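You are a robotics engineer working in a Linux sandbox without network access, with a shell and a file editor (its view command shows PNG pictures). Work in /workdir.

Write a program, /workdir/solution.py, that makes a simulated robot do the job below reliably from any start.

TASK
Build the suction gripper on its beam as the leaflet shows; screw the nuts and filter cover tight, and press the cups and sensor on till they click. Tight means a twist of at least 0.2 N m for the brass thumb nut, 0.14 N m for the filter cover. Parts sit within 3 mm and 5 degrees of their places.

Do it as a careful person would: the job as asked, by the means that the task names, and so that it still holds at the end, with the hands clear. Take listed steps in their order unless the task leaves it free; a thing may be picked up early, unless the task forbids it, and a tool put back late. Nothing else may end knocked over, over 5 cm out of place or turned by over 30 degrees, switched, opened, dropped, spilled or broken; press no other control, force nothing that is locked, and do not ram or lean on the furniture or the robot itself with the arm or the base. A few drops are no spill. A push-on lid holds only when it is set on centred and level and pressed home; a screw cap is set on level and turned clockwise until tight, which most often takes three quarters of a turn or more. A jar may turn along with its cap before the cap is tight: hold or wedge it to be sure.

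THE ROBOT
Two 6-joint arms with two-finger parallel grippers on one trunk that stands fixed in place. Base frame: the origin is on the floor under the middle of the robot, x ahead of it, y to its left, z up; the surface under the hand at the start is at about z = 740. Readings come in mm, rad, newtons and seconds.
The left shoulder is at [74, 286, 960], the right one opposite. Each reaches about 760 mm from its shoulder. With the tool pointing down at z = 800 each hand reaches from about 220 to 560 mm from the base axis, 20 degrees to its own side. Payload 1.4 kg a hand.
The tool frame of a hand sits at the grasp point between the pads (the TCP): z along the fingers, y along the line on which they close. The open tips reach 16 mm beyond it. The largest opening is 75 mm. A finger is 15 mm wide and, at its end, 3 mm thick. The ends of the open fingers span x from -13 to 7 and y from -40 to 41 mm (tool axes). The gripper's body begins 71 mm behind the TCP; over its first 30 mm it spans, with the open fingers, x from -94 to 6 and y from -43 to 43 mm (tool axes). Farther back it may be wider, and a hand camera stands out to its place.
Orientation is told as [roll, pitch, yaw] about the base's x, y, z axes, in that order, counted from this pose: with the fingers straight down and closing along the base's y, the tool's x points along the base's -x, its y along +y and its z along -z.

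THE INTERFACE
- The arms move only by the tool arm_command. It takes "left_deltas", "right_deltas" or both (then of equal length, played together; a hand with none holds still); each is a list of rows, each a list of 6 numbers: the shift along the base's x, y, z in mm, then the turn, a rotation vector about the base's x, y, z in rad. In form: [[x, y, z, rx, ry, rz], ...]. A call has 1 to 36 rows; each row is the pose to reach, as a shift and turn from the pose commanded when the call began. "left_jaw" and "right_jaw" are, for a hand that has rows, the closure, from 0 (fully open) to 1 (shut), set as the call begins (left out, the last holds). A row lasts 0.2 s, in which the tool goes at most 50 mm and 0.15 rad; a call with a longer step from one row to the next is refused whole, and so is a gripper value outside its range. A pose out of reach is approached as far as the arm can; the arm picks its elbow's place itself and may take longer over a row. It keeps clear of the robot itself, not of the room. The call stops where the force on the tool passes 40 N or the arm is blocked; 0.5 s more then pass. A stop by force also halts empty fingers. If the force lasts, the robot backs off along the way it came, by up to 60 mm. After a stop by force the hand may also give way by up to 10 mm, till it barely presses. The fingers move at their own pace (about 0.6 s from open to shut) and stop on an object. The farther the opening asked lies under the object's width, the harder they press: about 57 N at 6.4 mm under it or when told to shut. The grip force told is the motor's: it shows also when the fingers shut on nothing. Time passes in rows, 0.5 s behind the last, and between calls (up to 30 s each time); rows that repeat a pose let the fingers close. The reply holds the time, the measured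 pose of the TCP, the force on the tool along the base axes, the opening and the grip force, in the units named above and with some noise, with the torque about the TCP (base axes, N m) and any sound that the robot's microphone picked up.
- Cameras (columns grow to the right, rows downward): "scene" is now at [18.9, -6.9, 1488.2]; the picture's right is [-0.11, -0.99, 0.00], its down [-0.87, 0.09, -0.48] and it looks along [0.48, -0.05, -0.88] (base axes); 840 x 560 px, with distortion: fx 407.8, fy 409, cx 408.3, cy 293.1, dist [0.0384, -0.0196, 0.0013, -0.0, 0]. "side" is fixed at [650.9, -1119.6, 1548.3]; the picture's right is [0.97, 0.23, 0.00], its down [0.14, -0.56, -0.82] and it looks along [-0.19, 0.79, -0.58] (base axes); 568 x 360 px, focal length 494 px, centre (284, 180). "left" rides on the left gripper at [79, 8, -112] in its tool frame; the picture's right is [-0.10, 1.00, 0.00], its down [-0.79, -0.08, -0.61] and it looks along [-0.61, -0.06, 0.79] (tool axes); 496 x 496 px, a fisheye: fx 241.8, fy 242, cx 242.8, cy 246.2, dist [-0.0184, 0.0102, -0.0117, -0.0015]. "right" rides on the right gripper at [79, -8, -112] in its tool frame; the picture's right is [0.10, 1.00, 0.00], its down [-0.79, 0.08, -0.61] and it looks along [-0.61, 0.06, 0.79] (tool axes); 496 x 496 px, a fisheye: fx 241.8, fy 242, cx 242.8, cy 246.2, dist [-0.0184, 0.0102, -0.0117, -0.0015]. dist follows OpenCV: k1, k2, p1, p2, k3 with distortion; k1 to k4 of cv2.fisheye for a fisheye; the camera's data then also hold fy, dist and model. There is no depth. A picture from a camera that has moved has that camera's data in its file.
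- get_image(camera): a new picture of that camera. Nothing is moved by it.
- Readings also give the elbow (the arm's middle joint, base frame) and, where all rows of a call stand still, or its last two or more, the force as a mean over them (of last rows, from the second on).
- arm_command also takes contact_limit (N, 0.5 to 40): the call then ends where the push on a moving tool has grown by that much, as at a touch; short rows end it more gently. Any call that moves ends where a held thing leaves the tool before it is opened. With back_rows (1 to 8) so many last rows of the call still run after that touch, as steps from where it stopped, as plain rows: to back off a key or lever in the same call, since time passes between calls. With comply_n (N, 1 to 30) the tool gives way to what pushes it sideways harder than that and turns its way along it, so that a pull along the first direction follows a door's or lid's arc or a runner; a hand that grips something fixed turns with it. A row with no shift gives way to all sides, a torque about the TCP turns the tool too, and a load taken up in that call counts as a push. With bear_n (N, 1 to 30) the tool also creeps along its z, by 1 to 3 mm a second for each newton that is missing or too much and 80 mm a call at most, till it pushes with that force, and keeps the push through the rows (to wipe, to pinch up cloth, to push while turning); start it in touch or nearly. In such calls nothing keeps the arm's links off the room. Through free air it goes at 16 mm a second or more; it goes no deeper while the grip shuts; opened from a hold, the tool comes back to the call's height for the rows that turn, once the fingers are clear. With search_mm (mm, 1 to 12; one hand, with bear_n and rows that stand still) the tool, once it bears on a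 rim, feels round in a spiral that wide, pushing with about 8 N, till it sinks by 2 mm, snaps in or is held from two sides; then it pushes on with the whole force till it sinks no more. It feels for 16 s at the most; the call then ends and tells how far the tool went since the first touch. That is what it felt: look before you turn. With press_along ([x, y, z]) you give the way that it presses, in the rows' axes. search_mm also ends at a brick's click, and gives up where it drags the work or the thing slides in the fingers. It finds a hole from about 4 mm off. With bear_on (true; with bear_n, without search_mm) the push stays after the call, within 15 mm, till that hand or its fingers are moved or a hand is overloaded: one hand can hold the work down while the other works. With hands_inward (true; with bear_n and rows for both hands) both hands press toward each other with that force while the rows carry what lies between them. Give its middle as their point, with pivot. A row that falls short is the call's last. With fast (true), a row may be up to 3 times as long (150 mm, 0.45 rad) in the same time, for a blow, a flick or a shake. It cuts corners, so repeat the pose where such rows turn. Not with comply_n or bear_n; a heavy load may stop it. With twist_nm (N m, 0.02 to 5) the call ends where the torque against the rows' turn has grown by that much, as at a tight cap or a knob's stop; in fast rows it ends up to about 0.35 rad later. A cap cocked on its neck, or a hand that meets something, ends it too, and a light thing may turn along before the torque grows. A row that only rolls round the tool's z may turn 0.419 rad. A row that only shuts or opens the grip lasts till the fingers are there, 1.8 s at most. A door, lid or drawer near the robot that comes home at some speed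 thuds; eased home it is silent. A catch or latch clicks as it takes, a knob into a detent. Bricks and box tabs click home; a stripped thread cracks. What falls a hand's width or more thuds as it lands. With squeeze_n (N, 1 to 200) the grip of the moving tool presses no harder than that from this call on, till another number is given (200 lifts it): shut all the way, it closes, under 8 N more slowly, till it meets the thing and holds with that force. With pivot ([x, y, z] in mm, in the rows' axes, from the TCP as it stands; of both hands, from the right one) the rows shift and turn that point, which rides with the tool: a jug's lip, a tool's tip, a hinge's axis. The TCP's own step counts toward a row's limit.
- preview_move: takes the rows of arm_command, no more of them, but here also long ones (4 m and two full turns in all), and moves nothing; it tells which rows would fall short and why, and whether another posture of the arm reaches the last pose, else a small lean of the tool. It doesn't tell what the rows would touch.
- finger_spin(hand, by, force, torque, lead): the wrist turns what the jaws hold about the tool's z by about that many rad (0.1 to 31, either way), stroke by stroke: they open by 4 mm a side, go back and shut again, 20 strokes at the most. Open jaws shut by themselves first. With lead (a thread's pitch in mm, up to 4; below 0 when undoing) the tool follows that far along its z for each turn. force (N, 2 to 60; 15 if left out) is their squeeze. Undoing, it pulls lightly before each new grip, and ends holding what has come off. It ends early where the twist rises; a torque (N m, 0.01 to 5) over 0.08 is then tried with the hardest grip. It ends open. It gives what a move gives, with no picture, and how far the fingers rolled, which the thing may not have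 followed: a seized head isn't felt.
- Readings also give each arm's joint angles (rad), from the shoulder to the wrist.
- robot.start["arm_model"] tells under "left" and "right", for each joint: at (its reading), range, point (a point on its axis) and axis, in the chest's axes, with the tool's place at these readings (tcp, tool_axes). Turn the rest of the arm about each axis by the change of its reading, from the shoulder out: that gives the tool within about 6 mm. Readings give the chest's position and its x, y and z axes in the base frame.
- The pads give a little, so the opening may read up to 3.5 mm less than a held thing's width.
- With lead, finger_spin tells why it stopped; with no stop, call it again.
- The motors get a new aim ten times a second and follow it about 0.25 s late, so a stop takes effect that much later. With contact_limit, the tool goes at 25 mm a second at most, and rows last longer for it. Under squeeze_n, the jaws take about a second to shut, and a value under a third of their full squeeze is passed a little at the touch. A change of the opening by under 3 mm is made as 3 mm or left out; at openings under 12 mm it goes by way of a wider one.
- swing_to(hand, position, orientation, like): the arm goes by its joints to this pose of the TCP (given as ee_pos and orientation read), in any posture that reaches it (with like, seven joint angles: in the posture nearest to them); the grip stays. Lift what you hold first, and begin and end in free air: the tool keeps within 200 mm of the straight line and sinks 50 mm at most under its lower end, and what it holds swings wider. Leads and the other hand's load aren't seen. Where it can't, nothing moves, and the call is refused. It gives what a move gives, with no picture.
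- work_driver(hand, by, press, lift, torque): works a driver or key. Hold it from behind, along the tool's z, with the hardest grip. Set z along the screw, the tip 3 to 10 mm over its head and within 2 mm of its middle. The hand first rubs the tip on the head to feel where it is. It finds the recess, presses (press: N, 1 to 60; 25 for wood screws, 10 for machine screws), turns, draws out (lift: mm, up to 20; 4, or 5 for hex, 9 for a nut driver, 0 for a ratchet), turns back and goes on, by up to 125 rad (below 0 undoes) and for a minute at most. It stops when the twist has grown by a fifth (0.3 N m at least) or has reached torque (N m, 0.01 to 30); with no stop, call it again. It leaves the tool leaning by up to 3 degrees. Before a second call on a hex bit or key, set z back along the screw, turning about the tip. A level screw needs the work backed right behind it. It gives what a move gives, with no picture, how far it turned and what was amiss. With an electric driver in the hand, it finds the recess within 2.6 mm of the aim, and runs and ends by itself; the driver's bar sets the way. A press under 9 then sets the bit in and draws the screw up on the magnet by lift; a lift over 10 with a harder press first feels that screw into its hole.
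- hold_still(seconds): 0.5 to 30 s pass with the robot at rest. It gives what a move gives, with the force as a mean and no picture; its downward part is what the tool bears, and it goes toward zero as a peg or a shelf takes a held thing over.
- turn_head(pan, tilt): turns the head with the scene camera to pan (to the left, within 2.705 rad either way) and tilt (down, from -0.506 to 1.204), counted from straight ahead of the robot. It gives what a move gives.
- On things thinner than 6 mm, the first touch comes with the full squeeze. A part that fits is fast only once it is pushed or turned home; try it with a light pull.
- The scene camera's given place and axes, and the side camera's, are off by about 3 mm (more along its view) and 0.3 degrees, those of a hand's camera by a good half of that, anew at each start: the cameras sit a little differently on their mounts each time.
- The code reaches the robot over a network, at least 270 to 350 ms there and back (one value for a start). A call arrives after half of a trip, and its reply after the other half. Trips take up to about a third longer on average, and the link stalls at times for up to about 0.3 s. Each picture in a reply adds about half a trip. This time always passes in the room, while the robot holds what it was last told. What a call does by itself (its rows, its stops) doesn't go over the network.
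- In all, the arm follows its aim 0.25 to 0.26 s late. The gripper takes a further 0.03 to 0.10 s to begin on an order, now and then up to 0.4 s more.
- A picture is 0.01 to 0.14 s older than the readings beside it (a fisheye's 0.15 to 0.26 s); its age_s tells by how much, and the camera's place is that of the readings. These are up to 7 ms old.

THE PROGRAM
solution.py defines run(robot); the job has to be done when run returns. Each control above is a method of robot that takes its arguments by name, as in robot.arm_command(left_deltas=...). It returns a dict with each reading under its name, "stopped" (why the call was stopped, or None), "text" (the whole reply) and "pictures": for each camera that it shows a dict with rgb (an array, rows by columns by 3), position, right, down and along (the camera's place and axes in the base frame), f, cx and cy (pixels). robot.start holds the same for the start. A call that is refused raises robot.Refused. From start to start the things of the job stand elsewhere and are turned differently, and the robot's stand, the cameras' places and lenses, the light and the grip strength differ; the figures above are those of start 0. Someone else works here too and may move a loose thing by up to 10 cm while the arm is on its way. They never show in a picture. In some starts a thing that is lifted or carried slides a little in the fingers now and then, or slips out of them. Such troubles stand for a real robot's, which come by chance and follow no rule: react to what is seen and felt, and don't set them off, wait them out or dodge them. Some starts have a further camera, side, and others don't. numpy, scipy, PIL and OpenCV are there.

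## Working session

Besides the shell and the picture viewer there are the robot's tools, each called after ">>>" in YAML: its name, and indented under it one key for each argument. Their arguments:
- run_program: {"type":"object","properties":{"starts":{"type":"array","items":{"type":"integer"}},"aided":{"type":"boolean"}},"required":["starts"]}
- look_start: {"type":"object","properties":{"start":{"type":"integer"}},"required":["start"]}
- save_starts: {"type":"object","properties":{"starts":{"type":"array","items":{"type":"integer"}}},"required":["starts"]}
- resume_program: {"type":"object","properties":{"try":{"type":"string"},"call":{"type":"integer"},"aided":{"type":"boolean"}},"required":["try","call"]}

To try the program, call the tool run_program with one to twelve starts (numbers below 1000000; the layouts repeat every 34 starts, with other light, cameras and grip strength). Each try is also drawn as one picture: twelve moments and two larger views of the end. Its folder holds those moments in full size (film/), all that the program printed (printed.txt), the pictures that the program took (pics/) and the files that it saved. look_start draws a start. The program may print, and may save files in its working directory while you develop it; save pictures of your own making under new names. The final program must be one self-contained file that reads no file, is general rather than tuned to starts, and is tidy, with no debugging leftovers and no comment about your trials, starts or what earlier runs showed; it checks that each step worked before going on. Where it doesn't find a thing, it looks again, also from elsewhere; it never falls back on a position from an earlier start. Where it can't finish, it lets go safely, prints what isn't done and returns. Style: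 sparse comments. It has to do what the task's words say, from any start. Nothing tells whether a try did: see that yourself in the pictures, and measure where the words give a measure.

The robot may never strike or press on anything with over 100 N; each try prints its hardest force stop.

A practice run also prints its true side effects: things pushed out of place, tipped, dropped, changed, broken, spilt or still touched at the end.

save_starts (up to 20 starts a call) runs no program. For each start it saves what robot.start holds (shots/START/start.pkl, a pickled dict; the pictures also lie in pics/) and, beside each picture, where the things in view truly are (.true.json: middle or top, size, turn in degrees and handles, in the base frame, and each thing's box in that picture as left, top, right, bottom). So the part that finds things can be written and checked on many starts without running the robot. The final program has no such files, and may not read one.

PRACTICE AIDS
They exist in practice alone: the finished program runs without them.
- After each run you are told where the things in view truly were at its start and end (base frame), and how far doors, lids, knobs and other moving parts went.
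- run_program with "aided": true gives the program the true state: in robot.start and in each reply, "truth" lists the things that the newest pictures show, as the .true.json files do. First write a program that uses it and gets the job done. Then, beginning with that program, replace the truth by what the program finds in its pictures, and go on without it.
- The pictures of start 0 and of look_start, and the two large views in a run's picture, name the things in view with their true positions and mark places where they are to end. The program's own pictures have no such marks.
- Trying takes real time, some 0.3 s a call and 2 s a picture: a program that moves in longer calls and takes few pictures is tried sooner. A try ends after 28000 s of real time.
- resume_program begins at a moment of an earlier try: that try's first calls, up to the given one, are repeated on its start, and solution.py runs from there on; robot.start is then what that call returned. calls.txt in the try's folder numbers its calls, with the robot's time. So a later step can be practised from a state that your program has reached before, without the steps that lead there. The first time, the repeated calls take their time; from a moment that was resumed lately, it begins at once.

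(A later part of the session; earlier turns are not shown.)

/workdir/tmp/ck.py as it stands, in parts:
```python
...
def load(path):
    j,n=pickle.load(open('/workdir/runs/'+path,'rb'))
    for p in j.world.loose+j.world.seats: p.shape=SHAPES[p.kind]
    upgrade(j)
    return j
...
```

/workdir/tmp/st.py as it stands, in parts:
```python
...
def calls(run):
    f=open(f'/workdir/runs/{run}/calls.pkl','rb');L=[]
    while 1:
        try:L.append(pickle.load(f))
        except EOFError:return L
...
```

```bash
cd /workdir; cat src/50_plan.py; cat tmp/e1.py; cat dev/x/full.py dev/x/mini.py
```

```text
# ---------------------------------------------------------------- planning

GRIP = (1.0, 0, 8)              # tool axes: the middle of a hold
TIP = (6.0, 0, 15.5)            # where the shut fingers press
PINCH = (2.0, 0, 14.5)          # and a hold with their very ends
LEAN_STEP = rad(5)
LEANS, HEADINGS = np.arange(-7, 14) * LEAN_STEP, rad(np.arange(-180, 180, 7.5))
RELAY = 3.0                     # cost of setting a part down and taking it up again

# A handle closes along one of the part's axes, or on something round where the axis is None.
Handle = namedtuple("Handle", "point axis width cost lift reach roll", defaults=(0, 0, GRIP, 0))
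HANDLES = {
    "cross arm": [Handle((0, y, 22), 0, 22, cost) for y, cost in ((0, 0), (-28, 2), (28, 2), (-56, 6), (56, 6))]
    + [Handle((0, y, 35), None, 10.6, 7) for y in (-NIPPLE_Y, NIPPLE_Y)],
    "nut": [Handle((0, 0, 13), None, 25.5), Handle((0, 0, 13), None, 25.5, 2, 4.5), Handle((0, 0, 7), 2, 13.9, 5)],
    "cup": [Handle((0, 0, 13), None, 22.8), Handle((0, 0, 13), None, 22.8, 2, 5.5), Handle((0, 0, 11.5), 2, 23, 5)],
    "filter": [Handle((0, 0, 16), None, 16), Handle((0, 0, 16), None, 16, 2, 5.5), Handle((0, 0, 11), 2, 22, 4)],
    "cover": [Handle((0, 0, 24), None, 29.6), Handle((0, 0, 17.7), 2, 35.4, 4)],
    "sensor": [Handle((0, 0, 20), 1, 33.8), Handle((0, 0, 20), 0, 18, 0.5), Handle((0, 0, 15), 2, 29.8, 3)],
}
ROLLS = (0, 15, -15, 30, -30, 45, -45)
HANDLES["nut"] += [Handle((0, 0, 13), None, 25.5, 6 + abs(a) / 15, 0.5, PINCH, rad(a)) for a in ROLLS]
HANDLES["cup"] += [Handle((0, 0, 13), None, 22.8, 6 + abs(a) / 15, lift, PINCH, rad(a)) for a in ROLLS for lift in (2, 6.5)]
Hold = namedtuple("Hold", "arm handle opening point headings costs")
Move = namedtuple("Move", "cost part hold heading lean seat spot end_heading end_lean", defaults=(None,) * 8)
NO_MOVE = Move(np.inf)


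def cheapest(moves):
    return min(moves, key=lambda move: move.cost, default=NO_MOVE)


def lowest_index(costs):
    return np.unravel_index(costs.argmin(), costs.shape)


def grasp_pose(point, heading, lean, reach=GRIP, roll=0.0):
    return tool_pose(point, heading, lean, roll) @ pose(None, np.negative(reach))


def heading_and_lean(T):
    along = T[:3, 2] @ rz(yaw_of(T))
    return yaw_of(T), np.arctan2(along[0], -along[2])


@functools.lru_cache(None)
def hand_cloud(hand, opening, closed=None):
    """Points on the fingers, open and closed, on the gripper's body, the camera and the wrist, in tool axes."""
    z = np.arange(16, -72, -3.0)
    back, front, thick = (np.interp(-z, -FINGER[:, 0], FINGER[:, k]) for k in (1, 2, 3))
    faces = [0 * z + opening / 2, thick + opening / 2] + ([0 * z + closed / 2] if closed else [])
    fingers = [np.c_[x, s * y, z] for s in (-1, 1) for x in (back, front) for y in faces]
    tips = corners((-0.5, 2, 4.5), (-opening / 2 - 1, opening / 2 + 1), [16])
    across = np.linspace(-44, 44, 15)
    body = [corners(np.linspace(-94, 13, 16), across, [-69]), corners((-94, 13), across, (-76, -84, -92, -100)),
            corners(np.linspace(-82, 1, 8), (-44, 44), (-84, -100))]
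    camera = apply(nominal_mount(SIDE[hand]), corners((-12, -4, 4, 12), (-12, -4, 4, 12), (-22, -10, 2)))
    wrist = WRIST + 58 * unit(corners(*[(-3, -1, 1, 3)] * 3))
    return np.vstack(fingers + [tips] + body + [camera, wrist]).astype(np.float32)


class Relief:
    """Height map of the table, widened by several margins."""

    MARGINS = (0, 2.5, 5, 7.5, 10)

    def __init__(self, world, without=(), ghosts=()):
        heights, bodies = world.ground(), world.bodies(*without, *world.leaflet) + list(ghosts)
        for body in bodies:
            draw(heights, body)
        self.levels, self.wall = [cv2.dilate(heights, disc(margin)) for margin in self.MARGINS], world.wall
        self.roofs = [body for body in bodies if isinstance(body, Seat) and body.kind == "cross arm"]

    def overhang(self, part):
        """The cost of lifting a part from beside or under the cross arms."""
        X = apply(part.T, part.shape.edges(UP)[0])
        X = X[X[:, 2] < TABLE + BEAM_TOP + 5]
        X[:, 2] = TABLE + BEAM_TOP + 5
        room = min([roof.shape.distance(apply(inv(roof.T), X)).min(initial=99) for roof in self.roofs] + [99])
        return np.inf if room < 1 and part.centre[2] < TABLE + BEAM_TOP else 0.1 * max(8 - room, 0)**2

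    @staticmethod
    def place(poses, cloud):
        poses = poses.astype(np.float32)
        return cloud @ poses[:, :3, :3].transpose(0, 2, 1) + poses[:, None, :3, 3]

    def clearance(self, poses, cloud):
        """Room round the cloud at each pose; room under it counts for more than room beside it."""
        X = self.place(poses, cloud)
        (i, j), z = cells(X), X[..., 2]
        room, near = np.full(z.shape, 12.0), z - self.levels[-1][i, j] < 5
        i, j, z = i[near], j[near], z[near]
        room[near] = np.min([np.hypot(max(margin - CELL / 2, 0), 2.5 * np.maximum(z - heights[i, j], 0))
                             for margin, heights in zip(self.MARGINS, self.levels)], 0)
        return np.minimum(room.min(1), 0.5 * (self.wall - X[..., 1].max(1)))

    def headroom(self, poses, cloud):
        X = self.place(poses, cloud)
        return (X[..., 2] - cv2.dilate(self.levels[-1], disc(10))[cells(X)]).min(1)


def lean_cost(lean):
    return ((lean - rad(18)) / rad(28))**2


def rate(arm, relief, point, headings, gaps, reach=GRIP, fine=False, roll=0.0):
    """How awkward it is to have the hand at a point, for each heading and lean; fine work wants a well bent elbow."""
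    T = np.tile(np.eye(4), (len(headings), len(LEANS), 1, 1))
    leaning = np.array([tool_pose(0, 0, lean, roll)[:3, :3] for lean in LEANS])
    T[..., :3, :3] = np.array([rz(h) for h in headings])[:, None] @ leaning
    T[..., :3, 3] = point - T[..., :3, :3] @ reach
    slack = np.minimum(arm.slack(T), arm.slack(raised(T, 30)) + 0.06)
    room = np.zeros(slack.shape)
    room[slack > 0.12] = relief.clearance(T[slack > 0.12], hand_cloud(arm.name, *map(round, gaps)))
    turn = wrap(headings - bearing(point - shoulder(arm.name)))[:, None]
    costs = lean_cost(LEANS) + (turn / rad(75))**2 + 20 * np.maximum(0.45 - slack, 0)**2 + 0.14 * np.maximum(7.5 - room, 0)**2
    costs = costs + 12 * np.maximum((1.1 if fine else 0.95) - inverse(arm.name, T)[..., 2], 0)**2
    for spot, heading, lean in arm.failures:
        if norm(spot[:2] - point[:2]) < 25:
            costs = costs + 4 * np.exp(-(wrap(headings - heading)[:, None] / rad(35))**2 - ((LEANS - lean) / rad(20))**2)
    return np.where(room > 1.5, costs, np.inf)


def closings(part, handle):
    """Where the fingers take a handle, and the headings at which they close level on it."""
    point, axis = apply(part.T, handle.point), part.T[:3, 2]
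    point[2] = max(point[2], apply(part.T, part.shape.hull)[:, 2].min() + 12.5) + handle.lift
    if handle.axis is None:
        return point, HEADINGS if abs(axis[2]) > 0.97 else bearing(axis) + np.array([0, np.pi])
    across = part.T[:3, handle.axis]
    return point, bearing(across) + np.array([-0.5, 0.5] if abs(across[2]) < 0.25 else []) * np.pi


def tippings(part, heading, roll=0.0):
    """Ways to set down a part held at this heading: lean steps to make, the tip that leaves it at rest, and the cost."""
    ahead, aside, up = part.T[:3, 2] @ rz(heading)
    if roll:
        return [(-steps, 0.0, 0.5 * (steps - abs(roll) / rad(25))**2) for steps in range(4)]
    if part.upright or abs(aside) > 0.3:
        return [(0, 0.0, 0.0)]
    ways = []
    for rest in (0, np.pi / 2, -np.pi / 2, np.pi):
        tip = wrap(np.arctan2(ahead, up) - rest)
        for steps in range(-len(LEANS) + 1, len(LEANS)):
            short = abs(tip - steps * LEAN_STEP)
            if short < rad(19) and abs(steps) <= abs(tip) / LEAN_STEP + 0.5:
                ways.append((steps, tip, (short / rad(14))**2))
    return ways


def stepped(costs, steps):
    """Costs over the leans, read so many steps further on."""
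    k = np.arange(len(LEANS)) + steps
    return np.where((k >= 0) & (k < len(LEANS)), costs[..., k % len(LEANS)], np.inf)


class Planner:
    """Chooses hands, holds and places for the things as they stand now."""

    def __init__(self, world, arms):
        self.world, self.arms, self.relief, self.placings = world, arms, Relief(world), {}

    def holds(self, part, relief):
        found, best, overhang = [], np.inf, relief.overhang(part)
        for handle, (spare, extra) in itertools.product(HANDLES[part.kind], ((16, 0), (9, 1.5))):
            point, headings = closings(part, handle)
            extra += handle.cost + overhang
            standing = len(headings) > 2
            if len(headings) == 0 or extra == np.inf or (best < extra + 1 if standing else handle.reach == PINCH):
                continue
            trailing = (part.centre - point)[:2] @ [np.cos(headings), np.sin(headings)] < -15
            for arm in self.arms:
                gaps = handle.width + spare, handle.width - 2
                costs = rate(arm, relief, point, headings, gaps, handle.reach, roll=handle.roll) + extra
                costs[np.ix_(trailing, LEANS > rad(31))] = np.inf
                if np.isfinite(costs.min()):
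                    found.append(Hold(arm, handle, handle.width + spare, point, headings, costs))
                    best = min(best, costs.min())
        return found

    def effort(self, part, relief):
        """The cost of the easiest hold on a part."""
        return min([hold.costs.min() for hold in self.holds(part, relief)] + [np.inf])

    def placing(self, seat, arm, handle, turn):
        """Headings and costs for holding a part at its seat, with room to turn it to and fro."""
        key = seat, arm, handle, turn
        if key not in self.placings:
            point, headings = closings(Part(seat.kind, seat.home @ pose(rz(turn))), handle)
            costs = sum(rate(arm, self.relief, point, headings + swing, [handle.width + 12], fine=True) for swing in (-0.22, 0.22))
            self.placings[key] = headings, costs + 3.0 * (LEANS < 0)
        return self.placings[key]

    def ease(self, seat):
        handles = [handle for handle in HANDLES[seat.kind] if handle.cost < 3]
        return min(self.placing(seat, arm, handle, 0)[1].min() + handle.cost for arm in self.arms for handle in handles)

    def direct(self, part, holds, seat):
        """The best way to carry a part to its seat in one hold."""
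        moves = []
        for hold in [hold for hold in holds if part.upright and hold.handle.reach == GRIP]:
            if part.kind in ROUND:
                headings, costs = self.placing(seat, hold.arm, hold.handle, 0)
                total = hold.costs.min(0) + costs.min(0)
                k = total.argmin()
                moves.append(Move(total[k], part, hold, hold.headings[hold.costs[:, k].argmin()], LEANS[k],
                                  seat, None, headings[costs[:, k].argmin()], LEANS[k]))
            for turn in (0, np.pi) if hold.handle.axis is not None and hold.handle.cost < 3 else ():
                headings, costs = self.placing(seat, hold.arm, hold.handle, turn)
                i, k = lowest_index(hold.costs + costs)
                moves.append(Move(hold.costs[i, k] + costs[i, k], part, hold, hold.headings[i], LEANS[k],
                                  seat, None, headings[i], LEANS[k]))
        return cheapest(moves)

    def ghosts(self, kind, bars=None):
        """What will stand on the beam, or on some of its cross arms, by the last part of a kind."""
        order = list(NEEDED)
        return [seat for seat in self.world.seats if not seat.filled and order.index(seat.kind) <= order.index(kind)
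                and (bars is None or any(abs(seat.p[1] - bar.p[1]) < 20 for bar in bars))]

    def spots(self, without):
        """Free places on the table, and a map of the room round each cell."""
        taken = np.zeros(GRID.shape[:2], np.float32)
        for body in self.world.bodies(without) + self.ghosts("sensor"):
            draw(taken, body)
        room = cv2.distanceTransform(((taken == 0) & self.world.top).astype(np.uint8), cv2.DIST_L2, 5) * CELL
        reach = np.array([norm(GRID - shoulder(hand)[:2], axis=-1) for hand in SIDE])
        merit = np.where((room > 27) & (reach.min(0) < 620), np.minimum(room, 50) - 0.04 * abs(reach - 470).mean(0), -99)
        found = []
        while merit.max() > -99 and len(found) < 22:
            found.append(GRID[lowest_index(-merit)])
            merit[norm(GRID - found[-1], axis=-1) < 50] = -99
        return found, room

    def onward(self, part, relief, seats):
        """What it will cost to bring a part to one of the seats from where it would then rest."""
        holds, ease = self.holds(part, relief), min([*map(self.ease, seats), 50])
        relays = 2 + 2 * round(tilt_of(part.T) / (np.pi / 2))
        costs = [hold.costs.min() + relays * RELAY + ease for hold in holds] + [np.inf]
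        if part.upright:
            return min(costs + [self.direct(part, holds, seat).cost for seat in seats])
        for hold in holds:
            for heading, row in zip(hold.headings, hold.costs) if len(hold.headings) == 2 else ():
                costs += [(row + stepped(lean_cost(LEANS), steps)).min() + cost + RELAY + ease
                          for steps, tip, cost in tippings(part, heading)
                          if (ry(-tip) @ rz(-heading) @ part.T[:3, 2])[2] > 0.9]
        return min(costs)

    def puts(self, part, holds, spots):
        """Ways to set a part down elsewhere: the move, the part at rest there, and a key for its like."""
        relief, headings, tables = Relief(self.world, [part]), HEADINGS[::2], {}
        for hold in holds:
            spins = part.kind in ROUND and len(hold.headings) > 2
            for i in [None] if spins else np.argsort(hold.costs.min(1))[:2]:
                rows = hold.costs.argmin(0) if spins else np.full(len(LEANS), i)
                pick, heading = hold.costs[rows, np.arange(len(LEANS))], hold.headings[rows[0]]
                local = pose(rz(-heading)) @ shifted(part.T, -hold.point)
                for steps, tip, extra in tippings(part, heading, hold.handle.roll):
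                    if not np.isfinite((pick + stepped(0 * LEANS, steps)).min()):
                        continue
                    tipped = pose(ry(-steps * LEAN_STEP)) @ local
                    height = max(round(0.5 - apply(tipped, part.shape.hull)[:, 2].min() / 2) * 2 - 1, 13)
                    rest = ry(-tip) @ local[:3, :3]
                    plain = part.kind in ROUND and rest[2, 2] > 0.9
                    for n, spot in enumerate(spots):
                        key = hold.arm, n, height, hold.opening, hold.handle.reach
                        if key not in tables:
                            tables[key] = rate(hold.arm, relief, np.r_[spot, TABLE + height], headings, [hold.opening], key[-1])
                        total = pick + stepped(tables[key], steps) + extra + RELAY
                        for j in [lowest_index(total)[0]] if plain else np.flatnonzero(np.isfinite(total.min(1))):
                            k, R = total[j].argmin(), rz(headings[j])
                            move = Move(total[j, k], part, hold, hold.headings[rows[k]], LEANS[k],
                                        None, spot, headings[j], LEANS[k] + steps * LEAN_STEP)
                            xy = spot + R[:2] @ apply(tipped, part.shape.centre)
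                            yield move, R @ rest, xy, (n, plain or tuple(np.round(5 * R @ rest)[:, 1:].flat))

    def relocation(self, part, holds, seats, in_the_way=False):
        """The best way to set a part down where it is easier to take to one of the seats."""
        later, (spots, room) = Relief(self.world, [part], self.ghosts(part.kind)), self.spots(None if in_the_way else part)
        outline, ease = part.shape.edges(UP)[0], min([*map(self.ease, seats), 50])
        best, known, staying = NO_MOVE, {}, self.onward(part, later, seats)
        for move, R, xy, key in sorted(self.puts(part, holds, spots), key=lambda put: put[0].cost):
            if move.cost + ease >= best.cost:
                break
            if move.cost + ease + (RELAY + 2) * (R[2, 2] < 0.9) >= best.cost:
                continue
            if key not in known:
                there = self.world.resting(part.kind, R, xy)
                free = room[cells(apply(there.T, outline))].min()
                known[key] = min(self.onward(there, later, seats), 99) + (max(36 - free, 0) / 14)**2 if free > 10 else np.inf
            if known[key] < min(staying, 99) - 1 or in_the_way:
                best = cheapest([best, move._replace(cost=move.cost + known[key])])
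        return best

    def open_seats(self, kind):
        return [seat for seat in self.world.seats if seat.kind == kind and not seat.filled]

    def clearing(self, part):
        """The best way to get a part away from where it is."""
        return self.relocation(part, self.holds(part, Relief(self.world, [part])), self.open_seats(part.kind), True)

    def unloading(self, arm, part, handle):
        """The best way to set down a part that is in the hand."""
        heading, lean = heading_and_lean(arm.tool)
        costs = np.where(abs(LEANS - lean) == abs(LEANS - lean).min(), 0, np.inf)[None]
        hold = Hold(arm, handle, handle.width + 14, apply(arm.tool, handle.reach), np.array([heading]), costs)
        return self.relocation(part, [hold], self.open_seats(part.kind), True)

    def next_move(self, kind):
        parts, seats = [part for part in self.world.loose if part.kind == kind], self.open_seats(kind)
        holds = [self.holds(part, Relief(self.world, [part])) for part in parts]
        effort = np.array([min([hold.costs.min() for hold in ways] + [200]) for ways in holds])
        direct = [[self.direct(part, ways, seat) for seat in seats] for part, ways in zip(parts, holds)]
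        relayed = effort[:, None] + RELAY + np.minimum([self.ease(seat) for seat in seats], 200)
        costs = np.minimum([[move.cost for move in row] for row in direct], relayed + 1.5)
        due = np.array([seat.p[0] > max(other.p[0] for other in seats) - 50 for seat in seats])
        later = [self.effort(part, Relief(self.world, [part], self.ghosts(kind))) for part in parts]
        urge = np.minimum(later, effort + 20) - effort
        pairs = [(i, j) for i, j in zip(*linear_sum_assignment(costs * (1 + 0.2 * due) - np.outer(urge, due)))]
        for i, j in sorted(pairs, key=lambda p: (not due[p[1]], costs[p] - urge[p[0]])):
            move = direct[i][j]
            if move.cost > relayed[i, j] + 0.5:
                move = cheapest([move, self.relocation(parts[i], holds[i], [seats[j]])])
            if np.isfinite(move.cost):
                return self.rescue(move) or move
        neighbours = {other for part in parts for other in self.world.loose
                      if other is not part and norm(other.centre - part.centre) < other.shape.radius + 50}
        return cheapest(map(self.clearing, [*parts, *neighbours]))

    def rescue(self, move):
        """A move for a part that this cross arm and what goes on it would shut in, or that is out of reach."""
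        if move.seat is None or move.part.kind != "cross arm":
            return None
        bars, bare = self.world.bars + [move.seat], Relief(self.world, self.world.loose)
        for part in sorted(self.world.loose, key=lambda part: part.p[0]):
            if part is not move.part and part.centre[0] > self.world.beam.p[0] - 150:
                later = self.effort(part, Relief(self.world, [part], self.ghosts(part.kind, bars)))
                if later > 4 and (later > self.effort(part, Relief(self.world, [part])) + 1.5 or self.effort(part, bare) > 7):
                    clearing = self.clearing(part)
                    if clearing.cost < 40:
                        return clearing
        return None

    def stance(self, point, seat):
        """The best hand for pressing at a point, with its heading and lean."""
        relief = Relief(self.world, [seat])
        tables = [rate(arm, relief, point, HEADINGS, [0], TIP, True) + 6 * np.maximum(rad(30) - LEANS, 0) for arm in self.arms]
        n, i, k = lowest_index(np.array(tables))
        if not np.isfinite(tables[n][i, k]):
            raise Trouble(f"no room to press the {seat.kind}")
        return self.arms[n], HEADINGS[i], LEANS[k]

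    def sweep(self, seat, opening):
        """The best hand and lean for screwing a part, and the headings between which it turns."""
        relief, point, best = Relief(self.world, [seat]), apply(seat.home, HANDLES[seat.kind][0].point), (np.inf,)
        for arm in self.arms:
            costs = rate(arm, relief, point, HEADINGS, [opening]) + 3.0 * (LEANS < 0)
            for steps in range(3, 17):
                window = np.array([np.roll(costs, -n, 0) for n in range(steps + 1)])
                total = window.max(0) + window.mean(0) + 3 * (16 / steps - 1)
                i, k = lowest_index(total)
                if total[i, k] < best[0]:
                    best = total[i, k], arm, LEANS[k], HEADINGS[i] + steps * rad(7.5), HEADINGS[i]
        if not np.isfinite(best[0]):
            raise Trouble(f"no room to turn the {seat.kind}")
        return best[1:]
import re
def sub(path, old, new, n=1):
    s=open(path).read()
    assert s.count(old)>=1, (path, old)
    assert n==0 or s.count(old)==n, (path, old, s.count(old))
    open(path,'w').write(s.replace(old,new))
def between(path, a, b, new):
    s=open(path).read();i=s.index(a);j=s.index(b,i)
    open(path,'w').write(s[:i]+new+s[j:])
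A,W,P,J,M,V,G=('/workdir/src/'+f for f in('30_arm.py','40_world.py','50_plan.py','60_job.py','20_models.py','10_vision.py','00_geom.py'))

T0=time.time();_ck=checkpoint
def checkpoint(job,shaken):
    _ck(job,shaken)
    if time.time()-T0>85*60: note('END by time');raise Trouble('time')
T0=time.time();_ck=checkpoint;_begin=Job.begin
STARTS=[0,3,5,6,11,15,17,19,22,24,27,30]
def checkpoint(job,shaken):
    _ck(job,shaken)
    if time.time()-T0>26*60: note('END by time');raise Trouble('time')
def variant(): return STARTS.index(my_start()) if my_start() in STARTS else 0
def begin(self):
    _begin(self);w=self.world;k=(1,2,0,3)[variant()%4 if variant()>7 else variant()//2%2];bar=w.seats[k]
    w.seats=[bar,w.seats[4+k]]+[s for s in w.seats if s.parent is bar]
Job.begin=begin
Planner.rescue=lambda self,move:None
def stance(self,point,seat):
    relief=Relief(self.world,[seat]);want=rad((30,15)[variant()%2])
    tables=[rate(arm,relief,point,HEADINGS,[0],TIP,True)+8*abs(want-LEANS) for arm in self.arms]
    n,i,k=lowest_index(np.array(tables));return self.arms[n],HEADINGS[i],LEANS[k]
Planner.stance=stance
def near(job,seat):
    return [(t['name'][:4],t['centre'],t['tilt'],t['foot_top_z']) for t in TAP[0].truth or [] if norm(np.array(t['centre'][:2])-seat.p[:2])<90 and t['centre'][2]>790]
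def press(self,seat):
    top=seat.shape.hull[:,2].max()
    arm,heading,lean=Planner(self.world,self.arms).stance(seat.home[:3,3]+UP*top,seat)
    ahead,seat.tries=(-1,-3,0.5)[(variant()//2+seat.tries)%3],seat.tries+1
    note('press',seat.kind,arm.name,np.degrees([heading,lean]),'NEAR' if seat.p[0]<self.world.beam.p[0] else 'FAR','ahead',ahead)
    def above(height):
        return grasp_pose(np.r_[seat.home[:2,3],seat.p[2]+top+height]+rz(heading)[:,0]*ahead,heading,lean,TIP)
    self.travel(arm,above(18));arm.grip(0,4,squeeze_n=10);snap('pre',self.look(arm),[seat])
    arm.glide(above(3),speed=40);arm.settle(above(2),(0.8,0.6,1,0.03),TIP)
    where=lambda:(apply(arm.tool,TIP)-seat.home[:3,3])@rz(heading)
    note('above',where(),seat.p[2]-seat.home[2,3])
    arm.send(arm.dip_commands(apply(arm.tool,TIP),6));snap('touch',arm.picture(),[seat]);note('touch',where(),near(self,seat))
    rest,before,point=arm.rest_command(),arm.snaps,apply(arm.tool,TIP)
    J=arm.jacobian(point)[:3]
    for n,(F,a,s) in enumerate([(17,0,0),(21,0,0),(25,0,0),(25,-.15,0),(25,.15,0),(25,-.3,0),(25,0,.2),(25,0,-.2),(32,0,0),(32,-.15,0)]):
        dq=1e-3*F*(rz(heading)@[a,s,-1])@J/STIFFNESS
        try:
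            r=arm.send([rest+u*dq for u in(.25,.5,.75,1,1,1,1,1)],resumes=0)
            f=arm.force@rz(heading);p=where();tr=''
            if n in(1,2,8) or arm.snaps>before: snap('load',arm.picture(),[seat]);tr=near(self,seat)
            note('  pulse',F,a,s,p,f,'SNAP' if arm.snaps>before else '',tr)
            if not r['stopped']: arm.send([rest+u*dq for u in(.65,.3,.1,.1)],resumes=0)
        except Trouble as e: note('T',e);break
        if arm.snaps>before or r['stopped'] or norm(p[:2])>12: break
    arm.unsettle(0.08);seat.fast=arm.snaps>before
    self.rise(arm,20);arm.grip(50,3);seat.T=seat.home
    height=self.measure(arm,seat);note('pressed',seat.fast,height,true_of(seat))
    if not seat.fast and seat.tries>=3: seat.fast=True
    if seat.fast: seat.T=seat.home
Job.press=press
```

```bash
cd /workdir; for d in runs/045_start*; do echo "== $d"; grep -E " press |pulse|pressed" $d/log.txt | cut -c1-110 | awk '{$1="";$2="";print}' | sed 's/\[(.*//' ; done | head -190
```

```text
== runs/045_start0
  press cup right [22.5 30. ] FAR ahead -1
  pulse 17 0 0 [-5.71 -0.18 13.42] [ 2.08 -0.21 11.97]
  pulse 21 0 0 [-4.39 -0.1 11.56] [ 1.45 -0.33 15.68] SNAP 
  pressed True 0.58 
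  press cup left [-45. 30.] NEAR ahead -1
  pulse 17 0 0 [-8.67 -0.48 15.4 ] [ 0.27 -1. 13.46]
  pulse 21 0 0 [-9.74 -0.7 12.95] [-0.11 -0.57 17.51] SNAP 
  pressed True 1.62 
== runs/045_start11
  press cup right [30. 30.] FAR ahead 0.5
  pulse 17 0 0 [-5.1 -0.78 12.29] [ 1.38 -0.46 11.59]
  pulse 21 0 0 [-5.45 -1.07 8.61] [ 2.9 -0.04 17.17] SNAP 
  pressed True 0.5 
  press cup right [37.5 30. ] NEAR ahead 0.5
  pulse 17 0 0 [-9.44 1.94 15. ] [ 1.34 1.24 11.87]
  pulse 21 0 0 [-10.47 2. 13.1 ] [-0.96 0.69 16.03] SNAP 
  pressed True 1.55 
== runs/045_start15
  press cup right [22.5 25. ] FAR ahead 0.5
  pulse 17 0 0 [-4.46 -0.54 13.69] [ 2.14 -0.5 11.06]
  pulse 21 0 0 [-3.55 -0.47 12.93] [ 2.08 -0.52 15.25] 
  pressed True 0.71 
  press cup right [30. 15.] NEAR ahead 0.5
  pulse 17 0 0 [-1.33 1.75 19.2 ] [ 1.23 1.19 11.1 ]
  pulse 21 0 0 [-0.8 2.42 17.79] [ 1.23 1.3 14.47] 
  pulse 25 0 0 [-1.46 2.41 16.08] [ 0.05 1.27 18.57] 
  pulse 25 -0.15 0 [-5.46 2.97 14.8 ] [ 3.14 1.03 18.53]
  pulse 25 0.15 0 [ 1.44 3.2 16.32] [-1.73 0.87 18.54]
  pulse 25 -0.3 0 [-9.15 2.81 15.16] [ 6.02 0.98 20.9 ] SNAP 
  pressed True 1.76 
== runs/045_start17
  press cup left [-30. 30.] FAR ahead -1
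  pulse 17 0 0 [-4.22 0.25 11.42] [ 2.37 0.11 12.65] SNAP 
  pressed True 0.64 
  press cup left [-37.5 30. ] NEAR ahead -1
  pulse 17 0 0 [-10.06 -0.72 14.45] [ 0.1 -0.77 11.48]
  pulse 21 0 0 [-10.56 -1.08 13.14] [ 2.14 -0.3 14.49] 
  pulse 25 0 0 [-12.82 -1.13 10.49] [ 1.37 -0.16 18.29] 
  pressed False 2.65 
  press cup left [-37.5 30. ] NEAR ahead -3
  pulse 17 0 0 [-10.94 -2. 14.23] [ 0.36 -1.36 12.27]
  pulse 21 0 0 [-11.32 -2.81 13.36] [ 0.36 -0.92 15.38] 
  pulse 25 0 0 [-14.35 -3.48 9.35] [ 1.34 -1.53 17.9 ] SNAP 
  pressed True 1.36 
== runs/045_start19
  press cup left [-22.5 25. ] FAR ahead -1
  pulse 17 0 0 [-4.43 0.19 15.52] [ 2.08 0.13 11.95]
  pulse 21 0 0 [-4.04 0.9 13.88] [ 1.79 0.39 17.02] SNAP 
  pressed True 0.7 
  press cup left [-30. 15.] NEAR ahead -1
  pulse 17 0 0 [-4.64 1.19 20.31] [ 0.82 0.8 11.49]
  pulse 21 0 0 [-4.85 1.56 19.59] [ 0.86 0.63 16.94] 
  pulse 25 0 0 [-4.93 1.64 18.61] [ 0.69 0.65 19.75] 
  pulse 25 -0.15 0 [-9.66 2.13 17.18] [ 3.4 0.49 19.62]
  pulse 25 0.15 0 [-2.16 1.99 18.41] [-2.26 0.84 19.48]
  pulse 25 -0.3 0 [-13.37 2.2 17.54] [ 4.86 -0.4 20.38]
  pressed False 1.39 
  press cup left [-30. 15.] NEAR ahead -3
  pulse 17 0 0 [-5.05 -0.05 18.95] [ 0.34 -0.27 12.11]
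  pulse 21 0 0 [-4.68 -0.06 17.65] [-0.49 0.09 15.72] 
  pulse 25 0 0 [-3.97 -0.04 17.5 ] [-0.3 0.37 20.27] 
  pulse 25 -0.15 0 [-11.41 0.1 15.69] [ 2.64 0.27 20.78]
  pulse 25 0.15 0 [-5.76 0.01 16.59] [-3.82 -0.08 20.22]
  pulse 25 -0.3 0 [-16.18 0.18 15.14] [ 4.82 -0.41 21.56] SNAP 
  pressed True 1.45 
== runs/045_start22
  press cup right [30. 30.] FAR ahead -3
  pulse 17 0 0 [-6.21 -0.46 12.04] [ 1.8 -0.59 10.93]
  pulse 21 0 0 [-1.44 -0.98 15.87] [ 1.34 -0.56 15.12] SNAP 
  pressed True 1.2 
  press cup right [37.5 30. ] NEAR ahead -3
  pulse 17 0 0 [-10.46 0.95 14.78] [ 0.89 0.44 12.1 ]
  pulse 21 0 0 [-11.22 1.31 12.6 ] [ 1.08 1.05 15.67] SNAP 
  pressed True 1.59 
== runs/045_start24
  press cup left [-22.5 25. ] FAR ahead -3
  pulse 17 0 0 [-6.48 1.05 15.04] [ 2.12 0.69 10.03]
  pulse 21 0 0 [-5.49 1.74 12.36] [ 1.62 -0.28 14.28] 
  pressed True 0.23 
  press cup left [-30. 15.] NEAR ahead -3
  pulse 17 0 0 [-6.84 0.84 17.23] [ 1.03 -0.39 11.24]
  pulse 21 0 0 [-7.1 0.94 16.41] [-0.36 -0.16 14.5 ] 
  pulse 25 0 0 [-6.95 0.47 15.57] [-0.77 0.04 19.21] 
  pulse 25 -0.15 0 [-13.91 0.55 14.26] [ 2.93 -0.91 19.77] SNAP 
  pressed True 1.72 
== runs/045_start27
  press cup right [15. 30.] FAR ahead 0.5
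  pulse 17 0 0 [-4.64 1.04 15.59] [ 2.85 -0.8 10.07]
  pulse 21 0 0 [-4.69 1.04 12.32] [ 1.85 0.32 15.39] 
  pulse 25 0 0 [-1.7 1.25 16.54] [ 1.32 0.04 17.95] 
  pressed False 1.31 
  press cup right [15. 30.] FAR ahead -1
  pulse 17 0 0 [-3.05 0.27 11.75] [ 0.62 -0.38 16.4 ] SNAP 
  pressed True 0.54 
  press cup right [22.5 30. ] NEAR ahead 0.5
  pulse 17 0 0 [-9.99 0.58 15.97] [ 0.07 0.33 12.01]
  pulse 21 0 0 [-11.62 1.03 14.28] [ 0.73 0.26 17.17] SNAP 
  pressed True 1.54 
== runs/045_start3
  press cup right [30. 30.] FAR ahead -1
  pulse 17 0 0 [-4.77 -0.07 11.13] [ 2.18 -0.15 11.54]
  pulse 21 0 0 [-5.43 1.03 8.36] [ 3.13 -0.54 16.65] SNAP 
  pressed True 0.59 
  press cup right [37.5 15. ] NEAR ahead -1
  pulse 17 0 0 [-1.45 0.36 18.28] [ 0.16 0.86 11.64]
  pulse 21 0 0 [-1.71 0.37 17.44] [ 0.19 1.02 15.01] 
  pulse 25 0 0 [-1.78 0.34 16.05] [ 0.39 0.17 19.01] 
  pulse 25 -0.15 0 [-5.65 0.36 14.72] [ 3.36 0.13 18.85]
  pulse 25 0.15 0 [ 0.95 0.27 16.45] [-2. 0.16 18.75]
  pulse 25 -0.3 0 [-9.89 1.04 15.09] [ 5.7 1.05 21.25] SNAP 
  pressed True 1.71 []
== runs/045_start30
  press cup left [-22.5 20. ] FAR ahead 0.5
  pulse 17 0 0 [-2.99 -0.26 15.79] [ 0.05 -0.41 12.73]
  pulse 21 0 0 [-2.87 -1.33 14.05] [-1.62 0.01 17.33] 
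  pulse 25 0 0 [-4.71 -1.33 11.6 ] [-0.81 -0.18 21.21] 
  pulse 25 -0.15 0 [-6.23 -1.35 11.72] [-0.13 0.05 21.11]
  pulse 25 0.15 0 [-2.06 -1.18 12.27] [-1.59 0.01 21.06]
  pulse 25 -0.3 0 [-1.06 -1.14 15.01] [ 3.12 -0.18 21.99]
  pressed False 1.56 
  press cup left [-22.5 20. ] FAR ahead -1
  pulse 17 0 0 [-3.87 0.74 16.7 ] [-0.45 -0.08 12.31]
  pulse 21 0 0 [-4.75 1.24 14.33] [ 1.18 0.45 17.34] SNAP 
  pressed True 0.49 
  press cup left [-22.5 15. ] NEAR ahead 0.5
  pulse 17 0 0 [-1.25 -0.15 20.02] [ 0.46 -0.4 12.17]
  pulse 21 0 0 [-0.73 -0.18 20.05] [ 1.13 -0.21 16.55] 
  pulse 25 0 0 [-0.8 -0.23 18.84] [-0.07 -0.27 20.7 ] 
  pulse 25 -0.15 0 [-5.26 -0.08 18.44] [ 2.7 -0.68 20.72]
  pulse 25 0.15 0 [ 1.71 -0.4 19.46] [-1.55 -0.2 20.48]
  pulse 25 -0.3 0 [-10.35 0.16 17.79] [ 5.3 -0.48 22.85] SNAP 
  pressed True 2.34 
== runs/045_start5
  press cup left [-22.5 30. ] FAR ahead -3
  pulse 17 0 0 [-6. 0.57 14.31] [ 2.33 -0.15 12.95]
  pulse 21 0 0 [-2.3 0.47 16.51] [ 1.98 -0.51 15.51] 
  pressed False 1.73 
  press cup left [-22.5 30. ] FAR ahead 0.5
  pulse 17 0 0 [-5.33 0.49 13.73] [ 1.07 -0.41 13.19]
  pulse 21 0 0 [-6.96 1.61 9.76] [ 2.33 -0.28 19.54] 
  pulse 25 0 0 [-0.09 1.45 15.8 ] [-0.52 0. 21.76] 
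  pressed False 1.81 
  press cup left [-22.5 30. ] FAR ahead -1
  pulse 17 0 0 [-4.92 0.5 14.59] [ 2.73 -0.09 12.55]
  pulse 21 0 0 [-5.8 0.52 12.31] [ 3.19 0.02 16.48] 
  pulse 25 0 0 [-0.81 0.4 16.48] [ 1.13 0.53 19.7 ] SNAP 
  pressed True 0.53 
  press cup right [45. 30.] NEAR ahead -3
  pulse 17 0 0 [-9.97 0.36 13.86] [ 0.02 0.54 11.76]
  pulse 21 0 0 [-11.21 2.06 11.27] [ 1.51 0.88 16.38] SNAP 
  pressed True 1.06 
== runs/045_start6
  press cup left [-22.5 25. ] FAR ahead -3
  pulse 17 0 0 [-8.2 -0.03 16.5 ] [ 2.11 0.5 10.13]
  pulse 21 0 0 [-6.37 -0.13 12.86] [-0.55 0.12 13.28] 
  pulse 25 0 0 [-6.51 -0.68 9.87] [ 2.12 0.86 17.47] SNAP 
  pressed True 0.89 
  press cup left [-30. 15.] NEAR ahead -3
  pulse 17 0 0 [-7.71 0.48 17.92] [-0.41 -0.67 11.43]
  pulse 21 0 0 [-8.1 0.49 16.7 ] [-0.63 -0.61 15.58] 
  pulse 25 0 0 [-7.37 0.14 15.68] [ 0.21 0.13 19.14] 
  pulse 25 -0.15 0 [-11.87 -0.58 13.87] [ 3.13 -0.26 19.23]
  pulse 25 0.15 0 [-5.3 -0.8 15.83] [-1.71 -0.72 20.41]
  pulse 25 -0.3 0 [-15.64 -2.56 13.59] [ 6.2 -0.81 19.97] SNAP 
  pressed True 2.21 
```

```bash
cd /workdir; python3 - <<'E'
import pickle,glob,collections,re
C=collections.Counter()
for f in glob.glob('runs/04[35]_start*/calls.pkl'):
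    try:
        with open(f,'rb') as h:
            items=[]
            while True:
                try: items.append(pickle.load(h))
                except EOFError: break
    except Exception as e: print(f,e);continue
    if len(items)==1: items=items[0]
    for it in items:
        r=[x for x in it if isinstance(x,dict) and 'stopped' in x] if isinstance(it,(tuple,list)) else [it]
        for x in r:
            if x.get('stopped'): C[re.sub(r'[-\d.]+','N',x['stopped'])[:150]]+=1
for k,v in C.most_common(): print(v,k)
E
cat tmp/c1.py; cat dev/hook.py
```

```text
37 stopped in row N (right hand): the held thing left the tool; the commanded pose is now the measured one
33 stopped in row N (left hand): the held thing left the tool; the commanded pose is now the measured one
29 stopped in row N (right hand): the torque grew by the amount asked; the commanded pose is now the measured one
25 stopped in row N (left hand): the torque grew by the amount asked; the commanded pose is now the measured one
9 stopped in row N (right hand): the arm was blocked (hand on something outside); the commanded pose is now the measured one
6 stopped in row N (left hand): the arm was blocked (hand on something outside); the commanded pose is now the measured one
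3 stopped in row N (left hand): the force on the tool passed its limit at N N (the readings are from after the stop); the commanded pose is now the meas
2 stopped in row N (right hand): the force on the tool passed its limit at N N (the readings are from after the stop); the commanded pose is now the mea
import pickle,sys,numpy as np
np.set_printoptions(precision=2,suppress=True,linewidth=220)
run,a,b,h=sys.argv[1],int(sys.argv[2]),int(sys.argv[3]),sys.argv[4]
f=open(f'/workdir/runs/{run}/calls.pkl','rb');n=0
while True:
    try: name,kw,r=pickle.load(f)
    except EOFError: break
    if a<=n<=b and name!='get_image':
        rows=kw.get(h+'_deltas',[])
        print(n,round(r['t'],1),len(rows),np.array(rows[-1]) if rows else '', {k:v for k,v in kw.items() if 'delta' not in k},'pos',np.array(r[h+'_ee_pos']),'F',np.array(r.get(h+'_mean force',r[h+'_contact_force'])),'q',np.delete(r[h+'_joint angles'],2).round(3).tolist(),r['stopped'])
    n+=1
    if n>b: break

# ======== development hook
import pickle,sys,time
np.set_printoptions(precision=2,suppress=True,linewidth=200)
LOG=open('log.txt','a',buffering=1) if os.path.basename(os.getcwd())[:3].isdigit() else sys.stdout
class Tap:
    def __init__(s,robot,n=0):
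        s.r=robot;s.start=robot.start;s.Refused=robot.Refused;s.n=n;s.t=0;s.truth=robot.start.get('truth');s.f=open('calls.pkl','wb')
        pickle.dump(('start',{},dict(robot.start)),s.f)
    def __getattr__(s,name):
        if name.startswith('__'): raise AttributeError(name)
        def call(**kw):
            r=getattr(s.r,name)(**kw);s.n+=1;s.t=r.get('t',s.t);s.truth=r.get('truth',s.truth)
            pickle.dump((name,kw,dict(r)),s.f);s.f.flush()
            extra=[f'{k}={v}' for k,v in r.items() if v is not None and not k.startswith(('left_','right_','chest','head')) and 'joints allow' not in k and k not in('t','text','pictures','truth','stops so far')]
            if extra and name!='get_image': note('   !',*extra)
            return r
        return call
    def __reduce__(s): return (int,())
TAP=[None]
def note(*a):
    t=TAP[0];print(f'{t.n:4d} {t.t:6.1f}' if t else '',*[np.round(x,2) if isinstance(x,(float,np.ndarray)) else x for x in a],file=LOG)
def overlay(view,bodies,others=(),k=2):
    im=cv2.resize((255*np.clip(view.image[:,:,::-1]/255.,0,1)**.9).astype(np.uint8),None,fx=k,fy=k,interpolation=cv2.INTER_CUBIC)
    for b in bodies:
        P,G,g,w=view.outline([b],[o for o in list(bodies)+list(others) if o is not b])
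        if not len(P): continue
        uv,n=view.lens.across(inv(view.C),P,G);d,q=match(view.image,uv,n,g,2.5)
        for u,a,c in zip(uv,d,q): cv2.circle(im,tuple(np.round(k*(u+.5)-.5).astype(int)),1 if k>2 else 0,(0,255,0) if c>0 and abs(a)<.7 else (0,255,255) if c>0 else (0,0,255),-1)
    return im[::-1,::-1].copy() if view.lens.fisheye else im
def snap(tag,view,bodies=(),others=()):
    os.makedirs('v',exist_ok=True);im=view.image;view.image=np.clip(im,0,400).astype(np.float16)
    pickle.dump((view,[b.T for b in bodies],[b.shape for b in bodies],[Body(b.shape,b.T) for b in others]),open(f'v/{TAP[0].n:04d}_{tag.replace(" ","_")}.pkl','wb'));view.image=im
def deg(x): return np.r_[x[:3],np.degrees(x[3:])]
def guarded(robot):
    import traceback
    try: run(robot)
    except Exception as e:
        traceback.print_exc(file=LOG);print('EXC',repr(e)[:200])
NAMES={'blue cross arm':'cross arm','white filter element':'filter','brass thumb nut':'nut','red suction cup':'cup'}
RESUME=None
def tap(robot):
    TAP[0]=Tap(robot);return TAP[0]
def restored(job):
    if not RESUME: return job
    j,n=pickle.load(open('/workdir/runs/'+RESUME,'rb'));j.robot=job.robot;job.robot.n=n;j.begin=lambda:None
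    for a in j.arms: a.robot=job.robot
    for p in j.world.loose+j.world.seats: p.shape=SHAPES[p.kind]
    upgrade_job(j)
    return j
def checkpoint(job,shaken):
    if shaken: return
    job.__dict__.pop('begin',None);os.makedirs('ck',exist_ok=True)
    pickle.dump((job,TAP[0].n),open(f'ck/{TAP[0].n}.pkl','wb'));note('checkpoint','cpu',round(time.process_time()))
def true_of(b):
    T=[t for t in TAP[0].truth or [] if norm(np.array(t['centre'][:2])-b.centre[:2])<15 and NAMES.get(t['name'])==b.kind]
    return [(t['centre'],t['tilt'],t['yaw'],t['foot_top_z']) for t in T]
def describe(m):
    return f"{m.cost:5.1f} {m.part.kind:9s} at {m.part.centre[:2].round()} tilt {np.degrees(tilt_of(m.part.T)):.0f} {m.hold.arm.name} h{m.hold.handle.point,m.hold.handle.axis,m.hold.handle.lift}{' PINCH %.0f'%np.degrees(m.hold.handle.roll) if m.hold.handle.reach!=GRIP else ''} o{m.hold.opening:.0f} pick({np.degrees(wrap(m.heading)):.0f},{np.degrees(m.lean):.0f}) -> {'SEAT '+str(m.seat.p[:2].round()) if m.seat else m.spot} ({np.degrees(wrap(m.end_heading)):.0f},{np.degrees(m.end_lean):.0f})"
def upgrade_job(j):
    j.__dict__.setdefault('attempt',None);j.world.__dict__.setdefault('blobs',[]);j.world.__dict__.setdefault('vacated',[])
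    for a in j.arms: a.__dict__.setdefault('failures',[])
    for p in j.world.loose+j.world.seats: p.__dict__.setdefault('inspected',False);p.__dict__.setdefault('score',1.0)
def my_start():
    b=os.path.basename(os.getcwd());return int(b.split('start')[1].split('_')[0]) if 'start' in b else int(os.environ.get('START',0))
```

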